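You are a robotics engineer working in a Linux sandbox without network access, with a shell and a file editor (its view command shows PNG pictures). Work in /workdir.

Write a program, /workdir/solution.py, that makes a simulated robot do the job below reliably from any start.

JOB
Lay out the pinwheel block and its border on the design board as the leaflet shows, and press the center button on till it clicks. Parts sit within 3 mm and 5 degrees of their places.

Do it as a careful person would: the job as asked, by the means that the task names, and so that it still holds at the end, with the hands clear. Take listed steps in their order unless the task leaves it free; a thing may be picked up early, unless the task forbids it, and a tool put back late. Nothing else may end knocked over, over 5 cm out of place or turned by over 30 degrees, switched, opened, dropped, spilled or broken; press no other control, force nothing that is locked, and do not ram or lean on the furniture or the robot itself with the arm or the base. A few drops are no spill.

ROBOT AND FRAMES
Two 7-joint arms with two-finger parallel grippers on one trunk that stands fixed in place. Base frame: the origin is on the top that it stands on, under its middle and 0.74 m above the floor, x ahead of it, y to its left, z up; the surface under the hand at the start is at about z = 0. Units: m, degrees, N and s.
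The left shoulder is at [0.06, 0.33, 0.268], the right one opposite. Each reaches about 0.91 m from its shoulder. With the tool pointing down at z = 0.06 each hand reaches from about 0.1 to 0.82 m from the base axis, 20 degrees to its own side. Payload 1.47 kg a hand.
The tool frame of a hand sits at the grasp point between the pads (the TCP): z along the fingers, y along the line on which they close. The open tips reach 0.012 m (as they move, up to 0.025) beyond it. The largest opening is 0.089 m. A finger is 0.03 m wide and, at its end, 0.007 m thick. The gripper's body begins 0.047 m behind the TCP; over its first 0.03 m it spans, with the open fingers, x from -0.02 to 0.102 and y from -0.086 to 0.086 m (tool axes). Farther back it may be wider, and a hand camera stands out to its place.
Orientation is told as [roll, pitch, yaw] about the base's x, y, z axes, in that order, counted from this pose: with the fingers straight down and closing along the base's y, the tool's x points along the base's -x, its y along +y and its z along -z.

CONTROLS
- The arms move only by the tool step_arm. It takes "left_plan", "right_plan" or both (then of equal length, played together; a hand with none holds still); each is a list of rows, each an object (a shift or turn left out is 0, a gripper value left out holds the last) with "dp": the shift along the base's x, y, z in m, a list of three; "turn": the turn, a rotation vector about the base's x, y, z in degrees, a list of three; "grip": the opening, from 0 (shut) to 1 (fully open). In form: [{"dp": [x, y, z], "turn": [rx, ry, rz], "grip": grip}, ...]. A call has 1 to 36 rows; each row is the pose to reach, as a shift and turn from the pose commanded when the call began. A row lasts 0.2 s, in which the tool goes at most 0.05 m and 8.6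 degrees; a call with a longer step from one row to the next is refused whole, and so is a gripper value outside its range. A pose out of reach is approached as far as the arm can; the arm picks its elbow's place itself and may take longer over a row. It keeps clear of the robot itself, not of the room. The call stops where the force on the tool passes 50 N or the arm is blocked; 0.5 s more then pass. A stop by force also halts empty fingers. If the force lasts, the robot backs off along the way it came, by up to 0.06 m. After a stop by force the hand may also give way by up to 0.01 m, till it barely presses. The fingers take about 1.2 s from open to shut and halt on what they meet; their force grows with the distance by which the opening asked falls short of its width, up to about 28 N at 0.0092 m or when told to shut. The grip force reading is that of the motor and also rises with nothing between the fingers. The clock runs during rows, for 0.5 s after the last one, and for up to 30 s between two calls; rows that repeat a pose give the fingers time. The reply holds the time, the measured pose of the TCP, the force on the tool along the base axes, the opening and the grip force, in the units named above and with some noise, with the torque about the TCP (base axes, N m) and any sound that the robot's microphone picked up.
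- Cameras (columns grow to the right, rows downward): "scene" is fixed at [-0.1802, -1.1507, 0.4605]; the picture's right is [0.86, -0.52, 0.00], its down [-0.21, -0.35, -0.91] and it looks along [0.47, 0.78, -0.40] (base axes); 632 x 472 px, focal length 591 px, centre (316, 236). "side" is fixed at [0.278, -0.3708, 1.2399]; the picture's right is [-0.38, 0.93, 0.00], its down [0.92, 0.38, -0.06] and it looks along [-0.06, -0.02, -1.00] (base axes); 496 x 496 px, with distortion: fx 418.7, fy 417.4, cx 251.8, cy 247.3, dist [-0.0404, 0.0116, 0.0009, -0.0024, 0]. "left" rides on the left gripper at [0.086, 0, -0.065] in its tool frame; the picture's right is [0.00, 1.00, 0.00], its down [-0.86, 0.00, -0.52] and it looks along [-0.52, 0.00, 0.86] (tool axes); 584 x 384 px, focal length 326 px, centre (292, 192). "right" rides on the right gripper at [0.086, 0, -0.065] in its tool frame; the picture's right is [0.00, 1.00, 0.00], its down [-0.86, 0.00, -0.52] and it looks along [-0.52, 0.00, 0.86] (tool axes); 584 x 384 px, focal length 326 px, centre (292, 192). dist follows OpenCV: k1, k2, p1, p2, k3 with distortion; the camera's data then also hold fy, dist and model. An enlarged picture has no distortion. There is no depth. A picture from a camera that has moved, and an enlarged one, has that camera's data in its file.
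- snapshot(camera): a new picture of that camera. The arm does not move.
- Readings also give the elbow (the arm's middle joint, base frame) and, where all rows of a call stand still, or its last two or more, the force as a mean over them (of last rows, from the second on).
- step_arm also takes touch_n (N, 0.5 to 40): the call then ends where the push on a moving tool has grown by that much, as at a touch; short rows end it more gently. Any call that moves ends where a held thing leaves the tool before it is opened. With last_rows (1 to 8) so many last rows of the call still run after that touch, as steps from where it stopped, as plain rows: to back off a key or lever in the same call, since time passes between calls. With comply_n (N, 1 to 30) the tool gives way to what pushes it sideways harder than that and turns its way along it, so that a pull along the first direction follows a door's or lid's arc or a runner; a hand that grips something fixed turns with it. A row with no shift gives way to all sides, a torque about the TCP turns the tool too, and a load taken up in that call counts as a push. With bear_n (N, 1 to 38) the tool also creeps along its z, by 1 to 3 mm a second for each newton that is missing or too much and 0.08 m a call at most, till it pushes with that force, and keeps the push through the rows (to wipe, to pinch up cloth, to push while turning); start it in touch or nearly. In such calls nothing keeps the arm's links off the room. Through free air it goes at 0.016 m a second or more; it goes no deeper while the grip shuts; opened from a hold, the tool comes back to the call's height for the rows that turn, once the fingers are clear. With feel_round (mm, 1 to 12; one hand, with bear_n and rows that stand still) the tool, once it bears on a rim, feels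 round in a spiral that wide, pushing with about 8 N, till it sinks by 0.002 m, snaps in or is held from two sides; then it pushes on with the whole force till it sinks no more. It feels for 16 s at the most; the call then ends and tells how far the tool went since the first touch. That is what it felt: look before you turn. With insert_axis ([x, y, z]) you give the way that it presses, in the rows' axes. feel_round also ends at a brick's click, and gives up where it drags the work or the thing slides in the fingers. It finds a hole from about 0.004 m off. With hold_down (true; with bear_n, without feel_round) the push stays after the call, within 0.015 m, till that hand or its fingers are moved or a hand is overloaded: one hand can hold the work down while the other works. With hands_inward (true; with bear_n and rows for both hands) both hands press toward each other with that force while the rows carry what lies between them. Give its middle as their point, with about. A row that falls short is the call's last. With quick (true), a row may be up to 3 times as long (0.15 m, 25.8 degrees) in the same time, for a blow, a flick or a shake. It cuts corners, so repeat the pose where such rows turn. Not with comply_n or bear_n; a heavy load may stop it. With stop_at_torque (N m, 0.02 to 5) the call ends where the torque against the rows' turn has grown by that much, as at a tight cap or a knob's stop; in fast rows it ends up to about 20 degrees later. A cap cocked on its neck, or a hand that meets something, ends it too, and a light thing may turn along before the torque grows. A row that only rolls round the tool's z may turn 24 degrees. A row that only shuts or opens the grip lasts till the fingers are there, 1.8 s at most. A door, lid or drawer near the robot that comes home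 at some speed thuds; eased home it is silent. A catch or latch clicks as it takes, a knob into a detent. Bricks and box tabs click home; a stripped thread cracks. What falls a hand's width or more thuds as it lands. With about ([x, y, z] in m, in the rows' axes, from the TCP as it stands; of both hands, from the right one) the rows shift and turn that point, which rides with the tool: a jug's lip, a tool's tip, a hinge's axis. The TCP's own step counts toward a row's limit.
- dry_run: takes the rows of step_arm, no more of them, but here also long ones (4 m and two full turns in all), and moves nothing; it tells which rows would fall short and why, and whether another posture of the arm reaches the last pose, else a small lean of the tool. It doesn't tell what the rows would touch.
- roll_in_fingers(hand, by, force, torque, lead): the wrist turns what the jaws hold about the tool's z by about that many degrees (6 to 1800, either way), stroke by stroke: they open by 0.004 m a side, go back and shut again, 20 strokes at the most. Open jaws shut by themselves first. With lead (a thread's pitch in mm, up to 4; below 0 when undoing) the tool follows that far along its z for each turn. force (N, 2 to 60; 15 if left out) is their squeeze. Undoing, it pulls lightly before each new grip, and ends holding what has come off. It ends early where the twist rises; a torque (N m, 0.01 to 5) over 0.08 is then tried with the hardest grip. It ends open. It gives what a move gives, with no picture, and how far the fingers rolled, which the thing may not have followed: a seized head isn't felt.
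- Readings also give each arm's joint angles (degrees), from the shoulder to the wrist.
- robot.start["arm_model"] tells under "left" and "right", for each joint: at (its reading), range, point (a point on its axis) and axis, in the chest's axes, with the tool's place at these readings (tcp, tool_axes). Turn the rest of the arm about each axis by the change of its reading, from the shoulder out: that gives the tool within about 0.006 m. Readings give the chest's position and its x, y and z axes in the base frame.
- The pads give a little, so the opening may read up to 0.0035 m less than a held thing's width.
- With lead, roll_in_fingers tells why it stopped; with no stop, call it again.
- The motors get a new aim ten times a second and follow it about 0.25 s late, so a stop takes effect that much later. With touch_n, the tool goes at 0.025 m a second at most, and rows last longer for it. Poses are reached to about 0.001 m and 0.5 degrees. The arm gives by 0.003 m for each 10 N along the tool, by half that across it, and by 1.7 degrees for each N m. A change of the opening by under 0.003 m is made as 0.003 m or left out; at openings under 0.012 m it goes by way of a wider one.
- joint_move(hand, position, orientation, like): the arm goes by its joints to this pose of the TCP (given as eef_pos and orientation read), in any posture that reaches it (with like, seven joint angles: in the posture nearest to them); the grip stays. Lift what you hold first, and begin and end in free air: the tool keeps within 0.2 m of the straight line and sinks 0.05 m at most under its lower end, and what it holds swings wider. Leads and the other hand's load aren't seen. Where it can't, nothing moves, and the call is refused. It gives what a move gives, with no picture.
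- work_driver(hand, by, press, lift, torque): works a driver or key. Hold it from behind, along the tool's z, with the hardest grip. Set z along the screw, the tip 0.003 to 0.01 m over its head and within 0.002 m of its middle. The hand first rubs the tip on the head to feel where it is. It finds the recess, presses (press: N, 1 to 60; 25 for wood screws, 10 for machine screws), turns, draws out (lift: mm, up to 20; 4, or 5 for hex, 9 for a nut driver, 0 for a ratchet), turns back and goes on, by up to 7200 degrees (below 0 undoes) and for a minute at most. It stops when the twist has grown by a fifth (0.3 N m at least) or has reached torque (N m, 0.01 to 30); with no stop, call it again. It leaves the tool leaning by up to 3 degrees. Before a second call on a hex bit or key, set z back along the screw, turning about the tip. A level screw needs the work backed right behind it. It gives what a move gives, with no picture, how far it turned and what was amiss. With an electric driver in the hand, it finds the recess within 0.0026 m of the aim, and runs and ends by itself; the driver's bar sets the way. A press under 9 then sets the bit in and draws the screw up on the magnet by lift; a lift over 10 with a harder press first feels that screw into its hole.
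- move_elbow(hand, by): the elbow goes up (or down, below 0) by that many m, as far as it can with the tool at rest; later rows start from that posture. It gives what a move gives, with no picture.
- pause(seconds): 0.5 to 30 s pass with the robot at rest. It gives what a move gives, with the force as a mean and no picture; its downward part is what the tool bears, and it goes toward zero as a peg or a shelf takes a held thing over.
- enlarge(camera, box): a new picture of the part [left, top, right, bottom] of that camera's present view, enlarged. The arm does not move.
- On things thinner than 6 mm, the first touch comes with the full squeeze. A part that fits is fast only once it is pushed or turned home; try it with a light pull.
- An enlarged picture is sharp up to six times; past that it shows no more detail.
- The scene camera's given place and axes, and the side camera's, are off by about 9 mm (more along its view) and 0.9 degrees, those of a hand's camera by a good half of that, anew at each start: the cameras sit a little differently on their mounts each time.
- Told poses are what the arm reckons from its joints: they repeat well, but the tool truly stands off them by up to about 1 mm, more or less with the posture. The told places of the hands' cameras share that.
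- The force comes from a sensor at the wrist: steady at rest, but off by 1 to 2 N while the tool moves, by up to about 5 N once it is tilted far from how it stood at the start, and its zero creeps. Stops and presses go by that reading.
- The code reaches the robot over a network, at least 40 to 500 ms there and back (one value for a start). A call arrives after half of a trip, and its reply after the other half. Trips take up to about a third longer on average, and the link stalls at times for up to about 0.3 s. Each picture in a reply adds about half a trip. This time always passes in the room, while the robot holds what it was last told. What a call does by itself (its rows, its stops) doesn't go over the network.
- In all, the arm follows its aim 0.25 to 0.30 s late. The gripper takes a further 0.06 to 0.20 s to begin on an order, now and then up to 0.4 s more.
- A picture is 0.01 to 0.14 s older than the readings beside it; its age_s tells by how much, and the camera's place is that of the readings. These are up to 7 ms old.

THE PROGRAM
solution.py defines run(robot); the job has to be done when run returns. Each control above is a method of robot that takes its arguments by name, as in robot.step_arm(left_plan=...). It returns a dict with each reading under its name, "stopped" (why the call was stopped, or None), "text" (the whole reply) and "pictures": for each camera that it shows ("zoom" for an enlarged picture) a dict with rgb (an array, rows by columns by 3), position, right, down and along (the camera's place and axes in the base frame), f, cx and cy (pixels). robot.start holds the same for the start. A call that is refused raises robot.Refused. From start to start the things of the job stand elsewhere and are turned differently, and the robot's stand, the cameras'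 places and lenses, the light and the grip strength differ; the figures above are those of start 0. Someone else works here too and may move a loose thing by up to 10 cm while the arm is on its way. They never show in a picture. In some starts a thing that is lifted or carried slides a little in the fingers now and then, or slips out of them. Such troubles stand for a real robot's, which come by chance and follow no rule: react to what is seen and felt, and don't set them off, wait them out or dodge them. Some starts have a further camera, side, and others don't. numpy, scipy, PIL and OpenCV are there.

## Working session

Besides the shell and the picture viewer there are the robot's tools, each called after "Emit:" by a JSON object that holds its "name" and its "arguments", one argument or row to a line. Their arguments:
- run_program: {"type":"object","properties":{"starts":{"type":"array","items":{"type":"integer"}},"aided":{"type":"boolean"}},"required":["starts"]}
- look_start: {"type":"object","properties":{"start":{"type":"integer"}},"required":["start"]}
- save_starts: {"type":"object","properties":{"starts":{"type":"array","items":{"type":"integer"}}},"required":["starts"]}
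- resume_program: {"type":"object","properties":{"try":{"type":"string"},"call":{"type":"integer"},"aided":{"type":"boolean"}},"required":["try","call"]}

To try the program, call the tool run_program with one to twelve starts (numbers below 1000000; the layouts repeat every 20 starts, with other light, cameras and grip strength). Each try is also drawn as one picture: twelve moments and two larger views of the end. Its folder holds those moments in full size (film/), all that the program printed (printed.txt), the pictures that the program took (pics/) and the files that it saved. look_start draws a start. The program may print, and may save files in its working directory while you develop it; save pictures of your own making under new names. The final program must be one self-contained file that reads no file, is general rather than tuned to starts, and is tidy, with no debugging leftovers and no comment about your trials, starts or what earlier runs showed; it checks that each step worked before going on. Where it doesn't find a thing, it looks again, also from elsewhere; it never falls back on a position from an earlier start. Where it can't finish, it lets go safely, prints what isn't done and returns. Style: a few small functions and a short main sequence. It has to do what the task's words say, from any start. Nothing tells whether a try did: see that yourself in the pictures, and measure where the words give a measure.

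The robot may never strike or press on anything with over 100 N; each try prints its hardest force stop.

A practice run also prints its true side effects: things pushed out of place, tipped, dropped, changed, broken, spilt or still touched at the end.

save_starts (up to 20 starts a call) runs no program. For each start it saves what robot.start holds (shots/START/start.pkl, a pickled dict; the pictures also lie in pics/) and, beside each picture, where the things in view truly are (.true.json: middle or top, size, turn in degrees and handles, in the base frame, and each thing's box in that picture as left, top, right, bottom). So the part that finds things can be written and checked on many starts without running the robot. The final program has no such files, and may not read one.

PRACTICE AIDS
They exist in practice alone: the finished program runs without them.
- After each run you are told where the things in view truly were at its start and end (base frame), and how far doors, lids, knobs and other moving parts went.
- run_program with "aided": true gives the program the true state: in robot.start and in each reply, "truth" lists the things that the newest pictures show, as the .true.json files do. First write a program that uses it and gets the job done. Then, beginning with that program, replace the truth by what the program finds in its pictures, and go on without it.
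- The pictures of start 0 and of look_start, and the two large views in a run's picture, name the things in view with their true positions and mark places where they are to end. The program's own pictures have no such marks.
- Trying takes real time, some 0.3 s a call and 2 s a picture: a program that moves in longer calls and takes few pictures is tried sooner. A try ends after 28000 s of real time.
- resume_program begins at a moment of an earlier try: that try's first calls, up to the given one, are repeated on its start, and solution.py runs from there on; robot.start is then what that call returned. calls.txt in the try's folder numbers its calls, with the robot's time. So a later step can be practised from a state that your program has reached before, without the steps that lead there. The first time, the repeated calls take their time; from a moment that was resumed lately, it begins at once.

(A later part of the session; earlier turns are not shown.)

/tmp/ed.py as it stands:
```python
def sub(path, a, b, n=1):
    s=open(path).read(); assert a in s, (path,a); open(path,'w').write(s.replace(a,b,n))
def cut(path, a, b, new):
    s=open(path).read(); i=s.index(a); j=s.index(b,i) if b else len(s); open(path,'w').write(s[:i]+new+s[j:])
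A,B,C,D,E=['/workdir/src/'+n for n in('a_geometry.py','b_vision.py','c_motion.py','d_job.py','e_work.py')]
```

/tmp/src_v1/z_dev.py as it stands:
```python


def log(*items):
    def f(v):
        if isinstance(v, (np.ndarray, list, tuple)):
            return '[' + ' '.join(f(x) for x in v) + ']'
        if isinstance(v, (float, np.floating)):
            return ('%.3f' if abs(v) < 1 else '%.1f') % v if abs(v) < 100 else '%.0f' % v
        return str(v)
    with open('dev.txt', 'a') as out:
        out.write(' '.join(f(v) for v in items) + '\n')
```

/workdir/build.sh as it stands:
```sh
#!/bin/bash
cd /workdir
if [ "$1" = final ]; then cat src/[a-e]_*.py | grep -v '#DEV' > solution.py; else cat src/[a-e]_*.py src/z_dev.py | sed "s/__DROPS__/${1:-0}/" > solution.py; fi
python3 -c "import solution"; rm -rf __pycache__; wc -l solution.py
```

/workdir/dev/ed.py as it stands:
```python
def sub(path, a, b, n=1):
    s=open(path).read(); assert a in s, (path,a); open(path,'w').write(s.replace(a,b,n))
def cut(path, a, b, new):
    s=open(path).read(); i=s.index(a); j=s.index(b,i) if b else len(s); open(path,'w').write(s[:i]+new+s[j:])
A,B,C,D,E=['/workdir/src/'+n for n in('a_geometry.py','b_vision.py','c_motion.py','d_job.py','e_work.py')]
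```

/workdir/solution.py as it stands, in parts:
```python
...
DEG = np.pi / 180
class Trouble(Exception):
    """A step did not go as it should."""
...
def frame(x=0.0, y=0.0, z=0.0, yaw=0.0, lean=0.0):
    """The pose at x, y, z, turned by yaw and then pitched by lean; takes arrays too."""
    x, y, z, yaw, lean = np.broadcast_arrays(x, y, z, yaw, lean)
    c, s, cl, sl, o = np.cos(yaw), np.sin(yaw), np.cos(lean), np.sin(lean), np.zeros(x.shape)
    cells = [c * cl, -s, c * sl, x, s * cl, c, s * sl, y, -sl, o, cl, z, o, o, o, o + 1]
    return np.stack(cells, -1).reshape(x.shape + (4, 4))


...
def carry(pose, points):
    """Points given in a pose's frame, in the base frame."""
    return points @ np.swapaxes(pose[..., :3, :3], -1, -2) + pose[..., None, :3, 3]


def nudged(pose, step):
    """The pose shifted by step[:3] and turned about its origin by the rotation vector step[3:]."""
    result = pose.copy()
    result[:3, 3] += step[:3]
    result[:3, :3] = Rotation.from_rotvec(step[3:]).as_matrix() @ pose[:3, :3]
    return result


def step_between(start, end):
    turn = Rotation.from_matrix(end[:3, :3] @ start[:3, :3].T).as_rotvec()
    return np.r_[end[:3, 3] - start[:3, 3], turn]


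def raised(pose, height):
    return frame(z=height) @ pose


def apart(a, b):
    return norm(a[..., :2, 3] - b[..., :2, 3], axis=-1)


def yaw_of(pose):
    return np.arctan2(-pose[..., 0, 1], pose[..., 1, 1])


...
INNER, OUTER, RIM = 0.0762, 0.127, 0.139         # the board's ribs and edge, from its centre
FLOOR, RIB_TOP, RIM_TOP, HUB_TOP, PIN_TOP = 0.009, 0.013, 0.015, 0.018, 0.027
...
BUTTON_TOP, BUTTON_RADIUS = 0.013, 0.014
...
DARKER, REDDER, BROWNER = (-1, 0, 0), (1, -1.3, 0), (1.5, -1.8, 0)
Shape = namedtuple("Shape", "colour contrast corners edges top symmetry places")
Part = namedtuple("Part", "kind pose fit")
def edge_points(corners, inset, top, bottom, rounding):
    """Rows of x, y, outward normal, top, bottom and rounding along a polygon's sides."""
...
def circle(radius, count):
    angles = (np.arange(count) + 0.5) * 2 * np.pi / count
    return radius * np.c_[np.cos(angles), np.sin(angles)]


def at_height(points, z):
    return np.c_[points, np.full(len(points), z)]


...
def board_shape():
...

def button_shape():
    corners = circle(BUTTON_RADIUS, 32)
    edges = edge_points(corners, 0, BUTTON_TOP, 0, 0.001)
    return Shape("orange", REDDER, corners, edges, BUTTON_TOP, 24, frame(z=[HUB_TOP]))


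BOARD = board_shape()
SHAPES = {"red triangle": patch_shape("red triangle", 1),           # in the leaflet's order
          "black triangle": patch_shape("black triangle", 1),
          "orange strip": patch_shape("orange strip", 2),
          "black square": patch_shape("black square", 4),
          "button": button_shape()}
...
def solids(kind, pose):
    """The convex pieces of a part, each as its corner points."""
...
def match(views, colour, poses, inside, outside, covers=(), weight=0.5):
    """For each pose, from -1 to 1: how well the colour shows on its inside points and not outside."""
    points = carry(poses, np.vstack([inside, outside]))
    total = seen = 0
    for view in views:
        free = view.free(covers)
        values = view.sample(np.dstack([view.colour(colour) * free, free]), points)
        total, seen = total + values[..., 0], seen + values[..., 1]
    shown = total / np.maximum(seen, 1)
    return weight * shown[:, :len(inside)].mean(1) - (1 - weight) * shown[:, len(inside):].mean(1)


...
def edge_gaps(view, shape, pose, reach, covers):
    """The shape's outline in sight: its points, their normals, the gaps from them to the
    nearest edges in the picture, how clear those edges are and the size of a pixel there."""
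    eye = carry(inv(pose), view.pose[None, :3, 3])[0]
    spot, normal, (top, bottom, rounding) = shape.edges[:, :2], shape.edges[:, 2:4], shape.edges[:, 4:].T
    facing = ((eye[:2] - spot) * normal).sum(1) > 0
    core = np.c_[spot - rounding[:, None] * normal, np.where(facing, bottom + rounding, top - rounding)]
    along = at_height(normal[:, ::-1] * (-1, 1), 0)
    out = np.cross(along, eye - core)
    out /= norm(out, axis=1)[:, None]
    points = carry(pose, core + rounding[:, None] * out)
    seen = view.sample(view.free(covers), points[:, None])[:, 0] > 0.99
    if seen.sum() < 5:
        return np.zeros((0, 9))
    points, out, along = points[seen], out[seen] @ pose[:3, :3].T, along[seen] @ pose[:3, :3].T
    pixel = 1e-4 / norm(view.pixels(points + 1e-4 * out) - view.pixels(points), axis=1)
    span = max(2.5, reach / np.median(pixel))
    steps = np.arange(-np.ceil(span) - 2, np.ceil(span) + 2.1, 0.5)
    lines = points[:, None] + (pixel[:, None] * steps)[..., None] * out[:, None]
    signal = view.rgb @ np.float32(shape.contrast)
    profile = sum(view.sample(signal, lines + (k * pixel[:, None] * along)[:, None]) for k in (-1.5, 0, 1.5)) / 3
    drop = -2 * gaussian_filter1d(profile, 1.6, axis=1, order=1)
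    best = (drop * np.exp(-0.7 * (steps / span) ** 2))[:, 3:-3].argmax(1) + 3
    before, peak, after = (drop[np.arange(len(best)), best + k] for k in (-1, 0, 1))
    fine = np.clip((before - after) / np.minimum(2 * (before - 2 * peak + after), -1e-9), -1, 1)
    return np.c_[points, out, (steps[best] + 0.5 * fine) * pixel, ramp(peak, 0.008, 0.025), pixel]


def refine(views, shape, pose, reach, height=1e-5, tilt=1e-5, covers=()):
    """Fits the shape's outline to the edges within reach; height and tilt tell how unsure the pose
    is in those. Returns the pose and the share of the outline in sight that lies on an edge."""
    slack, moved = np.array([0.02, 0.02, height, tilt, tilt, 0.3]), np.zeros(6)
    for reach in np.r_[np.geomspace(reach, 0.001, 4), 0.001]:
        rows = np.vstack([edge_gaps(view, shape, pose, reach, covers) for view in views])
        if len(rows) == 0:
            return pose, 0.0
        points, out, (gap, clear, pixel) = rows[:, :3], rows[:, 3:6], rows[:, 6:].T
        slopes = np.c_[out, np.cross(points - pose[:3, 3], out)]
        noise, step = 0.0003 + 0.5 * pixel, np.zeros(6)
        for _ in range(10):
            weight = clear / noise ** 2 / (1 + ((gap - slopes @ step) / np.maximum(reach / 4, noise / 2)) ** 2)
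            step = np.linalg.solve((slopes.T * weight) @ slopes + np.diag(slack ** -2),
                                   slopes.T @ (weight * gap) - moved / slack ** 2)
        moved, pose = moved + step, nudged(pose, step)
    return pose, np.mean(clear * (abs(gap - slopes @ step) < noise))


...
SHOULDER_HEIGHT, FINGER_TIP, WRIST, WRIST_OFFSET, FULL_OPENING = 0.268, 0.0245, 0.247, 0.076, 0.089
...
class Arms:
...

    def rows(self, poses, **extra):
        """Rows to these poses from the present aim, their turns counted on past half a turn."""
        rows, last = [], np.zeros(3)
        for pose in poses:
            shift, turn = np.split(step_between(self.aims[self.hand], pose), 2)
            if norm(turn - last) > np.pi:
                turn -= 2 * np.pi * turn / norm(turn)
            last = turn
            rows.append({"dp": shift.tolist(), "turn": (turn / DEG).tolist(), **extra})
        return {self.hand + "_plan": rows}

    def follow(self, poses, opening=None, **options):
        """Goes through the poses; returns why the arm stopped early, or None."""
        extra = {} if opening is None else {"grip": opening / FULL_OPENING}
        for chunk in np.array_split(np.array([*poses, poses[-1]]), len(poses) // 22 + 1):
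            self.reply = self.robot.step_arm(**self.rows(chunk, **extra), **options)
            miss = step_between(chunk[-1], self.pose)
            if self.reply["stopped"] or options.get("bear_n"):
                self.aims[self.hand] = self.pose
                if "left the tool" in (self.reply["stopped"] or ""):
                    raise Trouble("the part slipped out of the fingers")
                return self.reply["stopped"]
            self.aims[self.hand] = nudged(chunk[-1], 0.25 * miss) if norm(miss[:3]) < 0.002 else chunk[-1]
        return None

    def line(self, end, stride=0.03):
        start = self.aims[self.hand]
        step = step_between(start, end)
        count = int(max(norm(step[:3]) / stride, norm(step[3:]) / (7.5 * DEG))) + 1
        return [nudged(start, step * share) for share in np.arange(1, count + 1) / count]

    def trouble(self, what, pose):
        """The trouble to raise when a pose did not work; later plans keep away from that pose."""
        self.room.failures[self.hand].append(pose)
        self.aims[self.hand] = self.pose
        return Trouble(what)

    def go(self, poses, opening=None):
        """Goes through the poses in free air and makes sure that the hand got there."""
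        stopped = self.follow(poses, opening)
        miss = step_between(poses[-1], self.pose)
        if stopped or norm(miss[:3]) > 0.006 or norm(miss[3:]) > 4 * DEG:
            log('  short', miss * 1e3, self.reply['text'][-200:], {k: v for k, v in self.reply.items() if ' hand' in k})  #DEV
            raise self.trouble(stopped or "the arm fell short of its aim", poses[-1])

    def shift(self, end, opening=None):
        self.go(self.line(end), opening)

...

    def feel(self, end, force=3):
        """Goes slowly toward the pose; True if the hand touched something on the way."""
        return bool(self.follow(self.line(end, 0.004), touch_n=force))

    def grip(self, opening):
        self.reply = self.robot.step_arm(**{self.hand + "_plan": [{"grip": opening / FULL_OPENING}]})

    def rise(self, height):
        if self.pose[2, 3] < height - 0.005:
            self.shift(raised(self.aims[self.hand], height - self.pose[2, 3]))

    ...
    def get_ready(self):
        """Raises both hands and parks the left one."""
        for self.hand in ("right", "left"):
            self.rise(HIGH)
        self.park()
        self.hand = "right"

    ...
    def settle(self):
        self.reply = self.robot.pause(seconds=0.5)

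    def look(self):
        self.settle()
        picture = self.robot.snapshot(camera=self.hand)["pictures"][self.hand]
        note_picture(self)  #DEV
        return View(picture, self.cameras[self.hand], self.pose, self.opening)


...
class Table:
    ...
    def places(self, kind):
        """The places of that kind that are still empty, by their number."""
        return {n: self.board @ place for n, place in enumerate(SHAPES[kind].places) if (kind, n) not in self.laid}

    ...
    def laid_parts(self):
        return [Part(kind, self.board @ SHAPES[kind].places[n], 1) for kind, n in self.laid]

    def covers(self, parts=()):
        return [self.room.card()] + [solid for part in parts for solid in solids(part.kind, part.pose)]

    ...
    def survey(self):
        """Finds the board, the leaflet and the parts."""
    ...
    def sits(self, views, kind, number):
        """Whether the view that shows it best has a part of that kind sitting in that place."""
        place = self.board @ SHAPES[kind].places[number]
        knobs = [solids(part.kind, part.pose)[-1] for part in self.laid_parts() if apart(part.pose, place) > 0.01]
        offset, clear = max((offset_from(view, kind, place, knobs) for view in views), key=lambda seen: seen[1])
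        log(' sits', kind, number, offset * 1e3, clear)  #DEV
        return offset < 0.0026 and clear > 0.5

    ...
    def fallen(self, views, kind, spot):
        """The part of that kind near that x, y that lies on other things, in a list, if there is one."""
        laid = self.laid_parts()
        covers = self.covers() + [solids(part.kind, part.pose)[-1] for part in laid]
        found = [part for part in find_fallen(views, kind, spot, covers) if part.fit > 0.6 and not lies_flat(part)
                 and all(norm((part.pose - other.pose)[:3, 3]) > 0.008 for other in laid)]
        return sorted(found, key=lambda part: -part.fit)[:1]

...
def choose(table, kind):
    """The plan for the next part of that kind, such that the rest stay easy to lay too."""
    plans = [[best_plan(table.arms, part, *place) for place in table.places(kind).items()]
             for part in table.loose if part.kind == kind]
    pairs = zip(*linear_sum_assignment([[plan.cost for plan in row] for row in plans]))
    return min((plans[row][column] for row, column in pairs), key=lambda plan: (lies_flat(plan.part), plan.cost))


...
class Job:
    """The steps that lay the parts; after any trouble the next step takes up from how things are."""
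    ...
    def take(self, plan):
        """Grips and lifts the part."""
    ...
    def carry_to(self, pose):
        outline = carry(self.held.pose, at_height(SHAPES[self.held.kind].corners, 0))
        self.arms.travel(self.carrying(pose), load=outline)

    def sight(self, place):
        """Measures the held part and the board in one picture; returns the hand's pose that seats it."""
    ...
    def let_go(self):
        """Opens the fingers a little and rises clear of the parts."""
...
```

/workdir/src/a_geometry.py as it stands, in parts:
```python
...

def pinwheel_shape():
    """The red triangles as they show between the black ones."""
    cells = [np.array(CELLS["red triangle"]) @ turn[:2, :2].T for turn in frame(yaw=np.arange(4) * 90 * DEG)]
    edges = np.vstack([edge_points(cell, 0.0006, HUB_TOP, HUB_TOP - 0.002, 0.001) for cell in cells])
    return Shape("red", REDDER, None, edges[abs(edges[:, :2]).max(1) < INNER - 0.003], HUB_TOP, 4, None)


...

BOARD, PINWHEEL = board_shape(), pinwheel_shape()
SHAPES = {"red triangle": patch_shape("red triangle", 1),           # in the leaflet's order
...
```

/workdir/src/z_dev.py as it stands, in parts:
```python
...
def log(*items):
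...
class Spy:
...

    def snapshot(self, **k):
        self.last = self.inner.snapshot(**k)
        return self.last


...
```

```bash
cd /workdir && python3 - <<'EOF'
exec(open('/workdir/dev/ed.py').read())
cut(A,'def pinwheel_shape():','def button_shape():','''def laid_shape(laid):
    """The edges of the red and orange parts among those laid, which are given in the board's frame."""
    outlines = [carry(part.pose, at_height(SHAPES[part.kind].corners, 0))[:, :2] for part in laid]
    edges = np.vstack([np.zeros((0, 7))] + [edge_points(outline, 0.0006, HUB_TOP, RIB_TOP, 0.001) for part, outline
                                            in zip(laid, outlines) if SHAPES[part.kind].contrast == REDDER])
    for edge in edges:
        beyond = edge[:2] + 0.003 * edge[2:4]
        if abs(beyond).max() > OUTER or any(cv2.pointPolygonTest(np.float32(o), beyond, False) > 0 for o in outlines):
            edge[5] = HUB_TOP - 0.002
    return Shape("any", REDDER, None, edges, HUB_TOP, 1, None)


''')
sub(A,'BOARD, PINWHEEL = board_shape(), pinwheel_shape()','BOARD = board_shape()')
sub(A,'edge_points(corners, 0, BUTTON_TOP, 0, 0.001)','edge_points(corners, 0, BUTTON_TOP, 0, 0.002)')
sub(A,'frame(z=[HUB_TOP])','frame(z=[HUB_TOP + 0.001])')
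sub(B,'''    core = np.c_[spot''','''    rounding = np.where(facing, np.minimum(rounding, 0.001), rounding)
    core = np.c_[spot''')
sub(B,'''    eye = carry(inv(pose), view.pose[None, :3, 3])[0]
    spot,''','''    if len(shape.edges) == 0:
        return np.zeros((0, 9))
    eye = carry(inv(pose), view.pose[None, :3, 3])[0]
    spot,''')
sub(B,'''tilt=1e-5, covers=()):
    """Fits the shape's outline to the edges within reach; height and tilt tell how unsure the pose
    is in those. Returns''','''tilt=1e-5, covers=(), also=()):
    """Fits the shape's outline to the edges within reach, and with it further shapes, each with its covers;
    height and tilt tell how unsure the pose is in those. Returns''')
sub(B,'''np.vstack([edge_gaps(view, shape, pose, reach, covers) for view in views])''','''np.vstack([edge_gaps(view, outline, pose, reach, hidden) for view in views
                          for outline, hidden in [(shape, covers), *also]])''')
sub(D,'''        for view in views:
            covers = self.covers([*self.laid_parts(), *others])
            board, fit = refine([view], BOARD, self.board, reach, covers=covers)
''','''        laid = laid_shape([Part(kind, SHAPES[kind].places[n], 1) for kind, n in self.laid if kind != "button"])
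        for view in views:
            board, fit = refine([view], BOARD, self.board, reach, covers=self.covers([*self.laid_parts(), *others]),
                                also=[(laid, self.covers(others) + self.knobs())])
''')
sub(D,'''    def covers(self''','''    def knobs(self):
        return [solids(part.kind, part.pose)[-1] for part in self.laid_parts()]

    def covers(self''')
sub(D,'''        covers = self.covers() + [solids(part.kind, part.pose)[-1] for part in laid]
''','''        covers = self.covers() + self.knobs()
''')
# rows: densify, refusals
cut(C,'    def follow(self','    def trouble(','''    def follow(self, poses, opening=None, stride=0.045, **options):
        """Goes through the poses; returns why the arm stopped early, or None."""
        extra = {} if opening is None else {"grip": opening / FULL_OPENING}
        way = [self.aims[self.hand]]
        for pose in poses:
            way += line(way[-1], pose, stride)
        for chunk in np.array_split(np.array(way[1:] + way[-1:]), len(way) // 22 + 1):
            self.note(self.robot.step_arm(**self.rows(chunk, **extra), **options))
            miss = step_between(chunk[-1], self.pose)
            if self.reply["stopped"]:
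                self.aims[self.hand] = self.pose
                if "left the tool" in self.reply["stopped"]:
                    raise Trouble("the part slipped out of the fingers")
                return self.reply["stopped"]
            self.aims[self.hand] = nudged(chunk[-1], 0.25 * miss) if norm(miss[:3]) < 0.002 else chunk[-1]
        return None

''')
sub(C,'''        self.go(self.line(end), opening)''','''        self.go([end], opening)''')
sub(C,'''    def feel(self, end, force=3):''','''    def feel(self, end, force=3, stride=0.004):''')
sub(C,'''self.follow(self.line(end, 0.004), touch_n=force)''','''self.follow([end], stride=stride, touch_n=force)''')
sub(C,'''    def rows(self''','''    def note(self, reply):
        self.reply = reply

    def rows(self''')
sub(A,'''def raised(''','''def line(start, end, stride):
    """Poses along the straight way to the end, at most a stride and 8 degrees apart."""
    step = step_between(start, end)
    count = int(max(norm(step[:3]) / stride, norm(step[3:]) / (8 * DEG))) + 1
    return [nudged(start, step * share) for share in np.arange(1, count + 1) / count]


def raised(''')
sub('/workdir/src/z_dev.py','''    def snapshot(self''','''    def step_arm(self, **k):
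        r = self.inner.step_arm(**k)
        e = {k: v for k, v in r.items() if not k.startswith(('left', 'right', 'chest', 'pic', 'text', 'time', 'truth', 'stopped'))}
        if e:
            log('  EXTRA', e)
        return r

    def snapshot(self''')
EOF
./build.sh >/dev/null && cat >> solution.py <<'EOF'

def run(robot):
    job = Job(robot); arms=job.arms; table=job.table
    arms.get_ready(); table.survey()
    kind='button'
    plan=choose(table,kind); job.take(plan); job.carry_to(plan.goal); place=inv(table.board)@plan.goal
    target=job.sight(place)
    for dx,dy in [(0,0),*circle(1.2,6)]:
        t=target@frame(dx/1e3,dy/1e3)
        arms.shift(raised(t,0.0105)); res=[]
        for i in range(22):
            arms.follow([raised(t,0.009-0.0007*i)]); arms.settle()
            f=arms.reply[arms.hand + '_force'][2]; z=(arms.pose-target)[2,3]*1e3
            res.append('%.1f:%.1f'%(z,f))
            if f>7 and z>6.5 or f>22: break
        log('X',dx,dy,(inv(target)@arms.pose)[:2,3] * 1e3,*res)
        if z<6.5: break
    arms.follow([raised(arms.pose,0.0)]); arms.settle(); log('X back',(inv(target)@arms.pose)[:3,3] * 1e3,arms.reply[arms.hand + '_force'])
    job.let_go(); v=arms.look(); table.sits([v],kind,0)
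    top=frame(*target[:2,3],0.019+0.013+FINGER_TIP,yaw_of(target))
    arms.shift(raised(top,0.006),0); arms.grip(0); arms.feel(raised(top,-0.004),3,0.002); arms.settle(); log('X top',step_between(top,arms.pose)[:3]*1e3)
    arms.feel(raised(top,-0.014),30,0.002); log('X press',step_between(top,arms.pose)[:3]*1e3,arms.reply[arms.hand + '_force'],arms.reply['stopped'])
    arms.rise(0.12); v=arms.look(); table.sits([v],kind,0)
EOF
```

```text
(no output)
```

Emit:
{"name": "run_program", "arguments": {
  "starts": [9,14,7],
  "aided": true
}}

```text
start 9: the program ran to its end; ended at 193 s after 129 calls; force stops 0; side effects: none; picture: runs/019_start9/film.png
truly, at the start (base frame, m): design board middle [0.318, -0.281, 0.014], turned -99.0 degrees; red triangle patch middle [0.188, -0.054, 0.012], turned 9.0 degrees; red triangle patch middle [0.294, -0.043, 0.012], turned 97.0 degrees; red triangle patch middle [0.411, -0.06, 0.012], turned -75.0 degrees; red triangle patch middle [0.442, -0.043, 0.012], turned 83.0 degrees; black triangle patch middle [0.31, -0.504, 0.012], turned -108.0 degrees; black triangle patch middle [0.118, -0.533, 0.012], turned -63.0 degrees; black triangle patch middle [0.42, -0.502, 0.012], turned -87.0 degrees; black triangle patch middle [0.562, -0.566, 0.012], turned 62.0 degrees; orange border strip middle [0.313, 0.057, 0.012], turned -99.0 degrees; orange border strip middle [0.3, 0.136, 0.012], turned -90.0 degrees; orange border strip middle [0.32, -0.612, 0.012], turned -98.0 degrees; orange border strip middle [0.337, -0.691, 0.012], turned -88.0 degrees; black corner square middle [0.502, 0.208, 0.012], turned -81.0 degrees; black corner square middle [0.174, 0.189, 0.012], turned 169.0 degrees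; black corner square middle [0.459, -0.599, 0.012], turned -167.0 degrees
truly, at the end (base frame, m): design board middle [0.318, -0.281, 0.014], turned -99.0 degrees; red triangle patch middle [0.188, -0.054, 0.012], turned 9.0 degrees; red triangle patch middle [0.294, -0.043, 0.012], turned 97.0 degrees; red triangle patch middle [0.411, -0.06, 0.012], turned -75.0 degrees; red triangle patch middle [0.442, -0.043, 0.012], turned 83.0 degrees; black triangle patch middle [0.31, -0.504, 0.012], turned -108.0 degrees; black triangle patch middle [0.118, -0.533, 0.012], turned -63.0 degrees; black triangle patch middle [0.42, -0.502, 0.012], turned -87.0 degrees; black triangle patch middle [0.562, -0.566, 0.012], turned 62.0 degrees; orange border strip middle [0.313, 0.057, 0.012], turned -99.0 degrees; orange border strip middle [0.3, 0.136, 0.012], turned -90.0 degrees; orange border strip middle [0.32, -0.612, 0.012], turned -98.0 degrees; orange border strip middle [0.337, -0.691, 0.012], turned -88.0 degrees; black corner square middle [0.502, 0.208, 0.012], turned -81.0 degrees; black corner square middle [0.174, 0.189, 0.012], turned 169.0 degrees; black corner square middle [0.459, -0.599, 0.012], turned -167.0 degrees

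start 14: the program ran to its end; ended at 195 s after 130 calls; force stops 0; side effects: none; picture: runs/019_start14/film.png
truly, at the start (base frame, m): design board middle [0.343, 0.012, 0.014], turned -85.0 degrees; red triangle patch middle [0.27, 0.229, 0.012], turned -97.0 degrees; red triangle patch middle [0.249, 0.269, 0.012], turned 107.0 degrees; red triangle patch middle [0.422, 0.225, 0.012], turned -81.0 degrees; red triangle patch middle [0.414, 0.27, 0.012], turned 96.0 degrees; black triangle patch middle [0.359, -0.233, 0.012], turned -88.0 degrees; black triangle patch middle [0.224, -0.224, 0.012], turned 125.0 degrees; black triangle patch middle [0.469, -0.212, 0.012], turned -102.0 degrees; black triangle patch middle [0.649, -0.244, 0.012], turned -61.0 degrees; orange border strip middle [0.281, 0.361, 0.012], turned -94.0 degrees; orange border strip middle [0.223, 0.51, 0.012], turned 0.0 degrees; orange border strip middle [0.282, -0.321, 0.012], turned -90.0 degrees; orange border strip middle [0.247, -0.411, 0.012], turned -85.0 degrees; black corner square middle [0.519, 0.49, 0.012], turned 165.0 degrees; black corner square middle [0.432, 0.406, 0.012], turned -58.0 degrees; black corner square middle [0.411, -0.4, 0.012], turned -4.0 degrees
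truly, at the end (base frame, m): design board middle [0.343, 0.012, 0.014], turned -85.0 degrees; red triangle patch middle [0.27, 0.229, 0.012], turned -97.0 degrees; red triangle patch middle [0.249, 0.269, 0.012], turned 107.0 degrees; red triangle patch middle [0.422, 0.225, 0.012], turned -81.0 degrees; red triangle patch middle [0.414, 0.27, 0.012], turned 96.0 degrees; black triangle patch middle [0.359, -0.233, 0.012], turned -88.0 degrees; black triangle patch middle [0.224, -0.224, 0.012], turned 125.0 degrees; black triangle patch middle [0.469, -0.212, 0.012], turned -102.0 degrees; black triangle patch middle [0.649, -0.244, 0.012], turned -61.0 degrees; orange border strip middle [0.281, 0.361, 0.012], turned -94.0 degrees; orange border strip middle [0.223, 0.51, 0.012], turned 0.0 degrees; orange border strip middle [0.282, -0.321, 0.012], turned -90.0 degrees; orange border strip middle [0.247, -0.411, 0.012], turned -85.0 degrees; black corner square middle [0.519, 0.49, 0.012], turned 165.0 degrees; black corner square middle [0.432, 0.406, 0.012], turned -58.0 degrees; black corner square middle [0.411, -0.4, 0.012], turned -4.0 degrees

start 7: the program ran to its end; ended at 201 s after 130 calls; force stops 0; side effects: none; picture: runs/019_start7/film.png
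truly, at the start (base frame, m): design board middle [0.275, -0.022, 0.014], turned -86.0 degrees; red triangle patch middle [0.207, 0.201, 0.012], turned -88.0 degrees; red triangle patch middle [0.271, 0.198, 0.012], turned 89.0 degrees; red triangle patch middle [0.378, 0.216, 0.012], turned 54.0 degrees; red triangle patch middle [0.332, 0.479, 0.012], turned -160.0 degrees; black triangle patch middle [0.267, -0.257, 0.012], turned -99.0 degrees; black triangle patch middle [0.061, -0.153, 0.012], turned 74.0 degrees; black triangle patch middle [0.455, -0.269, 0.012], turned 86.0 degrees; black triangle patch middle [0.361, -0.272, 0.012], turned 86.0 degrees; orange border strip middle [0.227, 0.309, 0.012], turned -98.0 degrees; orange border strip middle [0.262, 0.39, 0.012], turned -91.0 degrees; orange border strip middle [0.251, -0.382, 0.012], turned -96.0 degrees; orange border strip middle [0.26, -0.46, 0.012], turned -89.0 degrees; black corner square middle [0.403, 0.324, 0.012], turned 142.0 degrees; black corner square middle [0.582, 0.333, 0.012], turned 110.0 degrees; black corner square middle [0.382, -0.381, 0.012], turned -70.0 degrees
truly, at the end (base frame, m): design board middle [0.274, -0.022, 0.014], turned -86.0 degrees; red triangle patch middle [0.207, 0.201, 0.012], turned -88.0 degrees; red triangle patch middle [0.271, 0.198, 0.012], turned 89.0 degrees; red triangle patch middle [0.378, 0.216, 0.012], turned 54.0 degrees; red triangle patch middle [0.332, 0.479, 0.012], turned -160.0 degrees; black triangle patch middle [0.267, -0.257, 0.012], turned -99.0 degrees; black triangle patch middle [0.061, -0.153, 0.012], turned 74.0 degrees; black triangle patch middle [0.455, -0.269, 0.012], turned 86.0 degrees; black triangle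 patch middle [0.361, -0.272, 0.012], turned 86.0 degrees; orange border strip middle [0.227, 0.309, 0.012], turned -98.0 degrees; orange border strip middle [0.262, 0.39, 0.012], turned -91.0 degrees; orange border strip middle [0.251, -0.382, 0.012], turned -96.0 degrees; orange border strip middle [0.26, -0.46, 0.012], turned -89.0 degrees; black corner square middle [0.403, 0.324, 0.012], turned 142.0 degrees; black corner square middle [0.582, 0.333, 0.012], turned 110.0 degrees; black corner square middle [0.382, -0.381, 0.012], turned -70.0 degrees
```

```bash
cd /workdir; for r in runs/019_*; do grep -E ' X|sits|EXTRA|survey' $r/dev.txt | cut -c1-330; done
```

```text
 15 survey [344 12.7] 5.3 [0.53 0.08] 17 [0.96 0.98 0.98] 0
 18   EXTRA {'heard': 'snap'}
 18 X 0 0 [-0.21 0.15] 8.9:-0.1 8.8:-0.1 7.8:-0.1 6.4:0.0 6.4:0.0 5.4:-0.1 4.3:0.0 4.3:-0.2 3.2:-0.1 2.5:0.0 2.5:-0.1 1.3:0.2 1.2:2.5 1.0:4.6 0.2:5.4 0.2:5.5 0.2:7.8 0.2:9.9 0.1:12.3 0.1:14.5 0.1:14.5 0.1:16.8
 18 X back [-0.20 0.25 0.10] [-0.30 -1.2 3.3]
 19  sits button 0 0.56 0.96
 19 X top [0.57 0.38 0.60]
 19 X press [0.57 0.28 0.60] [-0.30 -0.40 0.10] stopped in row 9 (right hand): the force on the tool changed by as much as was asked; the commanded pose now lies on the row's line, as far along as the tool got
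 20  sits button 0 0.38 0.94
 -1   EXTRA {'head pan, tilt': [-0.2, 64.7]}
 -1   EXTRA {'head pan, tilt': [-0.2, 64.7]}
 -1   EXTRA {'head pan, tilt': [-0.2, 64.7]}
  0   EXTRA {'head pan, tilt': [-0.2, 64.7]}
  1   EXTRA {'head pan, tilt': [-0.2, 64.7]}
  2   EXTRA {'head pan, tilt': [-0.2, 64.7]}
  3   EXTRA {'head pan, tilt': [-0.2, 64.7]}
  3   EXTRA {'head pan, tilt': [-0.2, 64.7]}
  4   EXTRA {'head pan, tilt': [-0.2, 64.7]}
  5   EXTRA {'head pan, tilt': [-0.2, 64.7]}
  6   EXTRA {'head pan, tilt': [-0.2, 64.7]}
  7   EXTRA {'head pan, tilt': [-0.2, 64.7]}
  8   EXTRA {'head pan, tilt': [-0.2, 64.7]}
  8   EXTRA {'head pan, tilt': [-0.2, 64.7]}
  9   EXTRA {'head pan, tilt': [-0.2, 64.7]}
 10   EXTRA {'head pan, tilt': [-0.2, 64.7]}
 11   EXTRA {'head pan, tilt': [-0.2, 64.7]}
 12   EXTRA {'head pan, tilt': [-0.2, 64.7]}
 12   EXTRA {'head pan, tilt': [-0.2, 64.7]}
 13   EXTRA {'head pan, tilt': [-0.2, 64.7]}
 14   EXTRA {'head pan, tilt': [-0.2, 64.7]}
 15 survey [275 -21.8] 3.7 [0.47 0.04] 16 [0.95 0.98 0.99] 0
 15   EXTRA {'head pan, tilt': [-0.2, 64.7]}
 16   EXTRA {'head pan, tilt': [-0.2, 64.7]}
 16   EXTRA {'head pan, tilt': [-0.2, 64.7]}
 16   EXTRA {'head pan, tilt': [-0.2, 64.7]}
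 17   EXTRA {'head pan, tilt': [-0.2, 64.7]}
 17   EXTRA {'head pan, tilt': [-0.2, 64.7]}
 18   EXTRA {'head pan, tilt': [-0.2, 64.7]}
 18   EXTRA {'head pan, tilt': [-0.2, 64.7]}
 18   EXTRA {'head pan, tilt': [-0.2, 64.7]}
 18   EXTRA {'head pan, tilt': [-0.2, 64.7]}
 18   EXTRA {'head pan, tilt': [-0.2, 64.7]}
 18   EXTRA {'head pan, tilt': [-0.2, 64.7]}
 18   EXTRA {'head pan, tilt': [-0.2, 64.7]}
 18   EXTRA {'head pan, tilt': [-0.2, 64.7]}
 18   EXTRA {'head pan, tilt': [-0.2, 64.7]}
 18   EXTRA {'head pan, tilt': [-0.2, 64.7]}
 18   EXTRA {'head pan, tilt': [-0.2, 64.7]}
 18   EXTRA {'head pan, tilt': [-0.2, 64.7]}
 18   EXTRA {'head pan, tilt': [-0.2, 64.7]}
 18   EXTRA {'head pan, tilt': [-0.2, 64.7]}
 18   EXTRA {'head pan, tilt': [-0.2, 64.7], 'heard': 'snap'}
 18   EXTRA {'head pan, tilt': [-0.2, 64.7]}
 18   EXTRA {'head pan, tilt': [-0.2, 64.7]}
 18   EXTRA {'head pan, tilt': [-0.2, 64.7]}
 18   EXTRA {'head pan, tilt': [-0.2, 64.7]}
 18   EXTRA {'head pan, tilt': [-0.2, 64.7]}
 18   EXTRA {'head pan, tilt': [-0.2, 64.7]}
 18   EXTRA {'head pan, tilt': [-0.2, 64.7]}
 18   EXTRA {'head pan, tilt': [-0.2, 64.7]}
 18 X 0 0 [-0.02 -0.09] 9.4:0.1 8.2:-0.1 7.3:0.0 7.3:0.1 6.1:0.5 5.1:0.3 5.1:0.4 4.1:-0.1 3.1:0.2 3.1:0.0 2.1:0.6 1.8:3.0 1.8:3.1 0.5:4.0 0.5:5.8 0.4:8.3 0.4:11.1 0.3:14.6 0.3:14.9 0.3:18.0 0.1:20.3 -0.3:20.8
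 18   EXTRA {'head pan, tilt': [-0.2, 64.7]}
 18 X back [-0.02 0.01 -0.29] [-1.2 -1.2 6.5]
 18   EXTRA {'head pan, tilt': [-0.2, 64.7]}
 18   EXTRA {'head pan, tilt': [-0.2, 64.7]}
 19  sits button 0 0.56 0.88
 19   EXTRA {'head pan, tilt': [-0.2, 64.7]}
 19   EXTRA {'head pan, tilt': [-0.2, 64.7]}
 19   EXTRA {'head pan, tilt': [-0.2, 64.7]}
 19 X top [0.01 -0.50 0.50]
 19   EXTRA {'head pan, tilt': [-0.2, 64.7]}
 19 X press [0.21 0.10 0.20] [-0.10 0.40 0.70] stopped in row 7 (right hand): the force on the tool changed by as much as was asked; the commanded pose now lies on the row's line, as far along as the tool got
 19   EXTRA {'head pan, tilt': [-0.2, 64.7]}
 20  sits button 0 0.56 0.87
 15 survey [318 -280] -8.8 [0.51 -0.10] 17 [0.73 0.79 0.83] 0
 18   EXTRA {'heard': 'snap'}
 18 X 0 0 [-0.37 0.08] 9.6:0.6 8.2:0.4 7.6:0.2 7.5:0.0 6.3:0.1 5.1:0.0 5.1:0.0 3.7:0.2 3.7:0.2 2.6:-0.1 1.6:0.3 1.6:0.1 1.4:3.6 0.3:4.2 0.3:7.8 0.3:11.5 0.3:14.9 0.3:14.8 0.3:18.4 0.3:22.1
 18 X back [-0.37 0.08 0.30] [-1.5 -0.20 4.6]
 19  sits button 0 0.37 0.92
 19 X top [0.41 0.56 0.40]
 19 X press [0.71 0.56 0.40] [0.00 -0.20 1.6] stopped in row 7 (right hand): the force on the tool changed by as much as was asked; the commanded pose now lies on the row's line, as far along as the tool got
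 20  sits button 0 0.25 0.92
```

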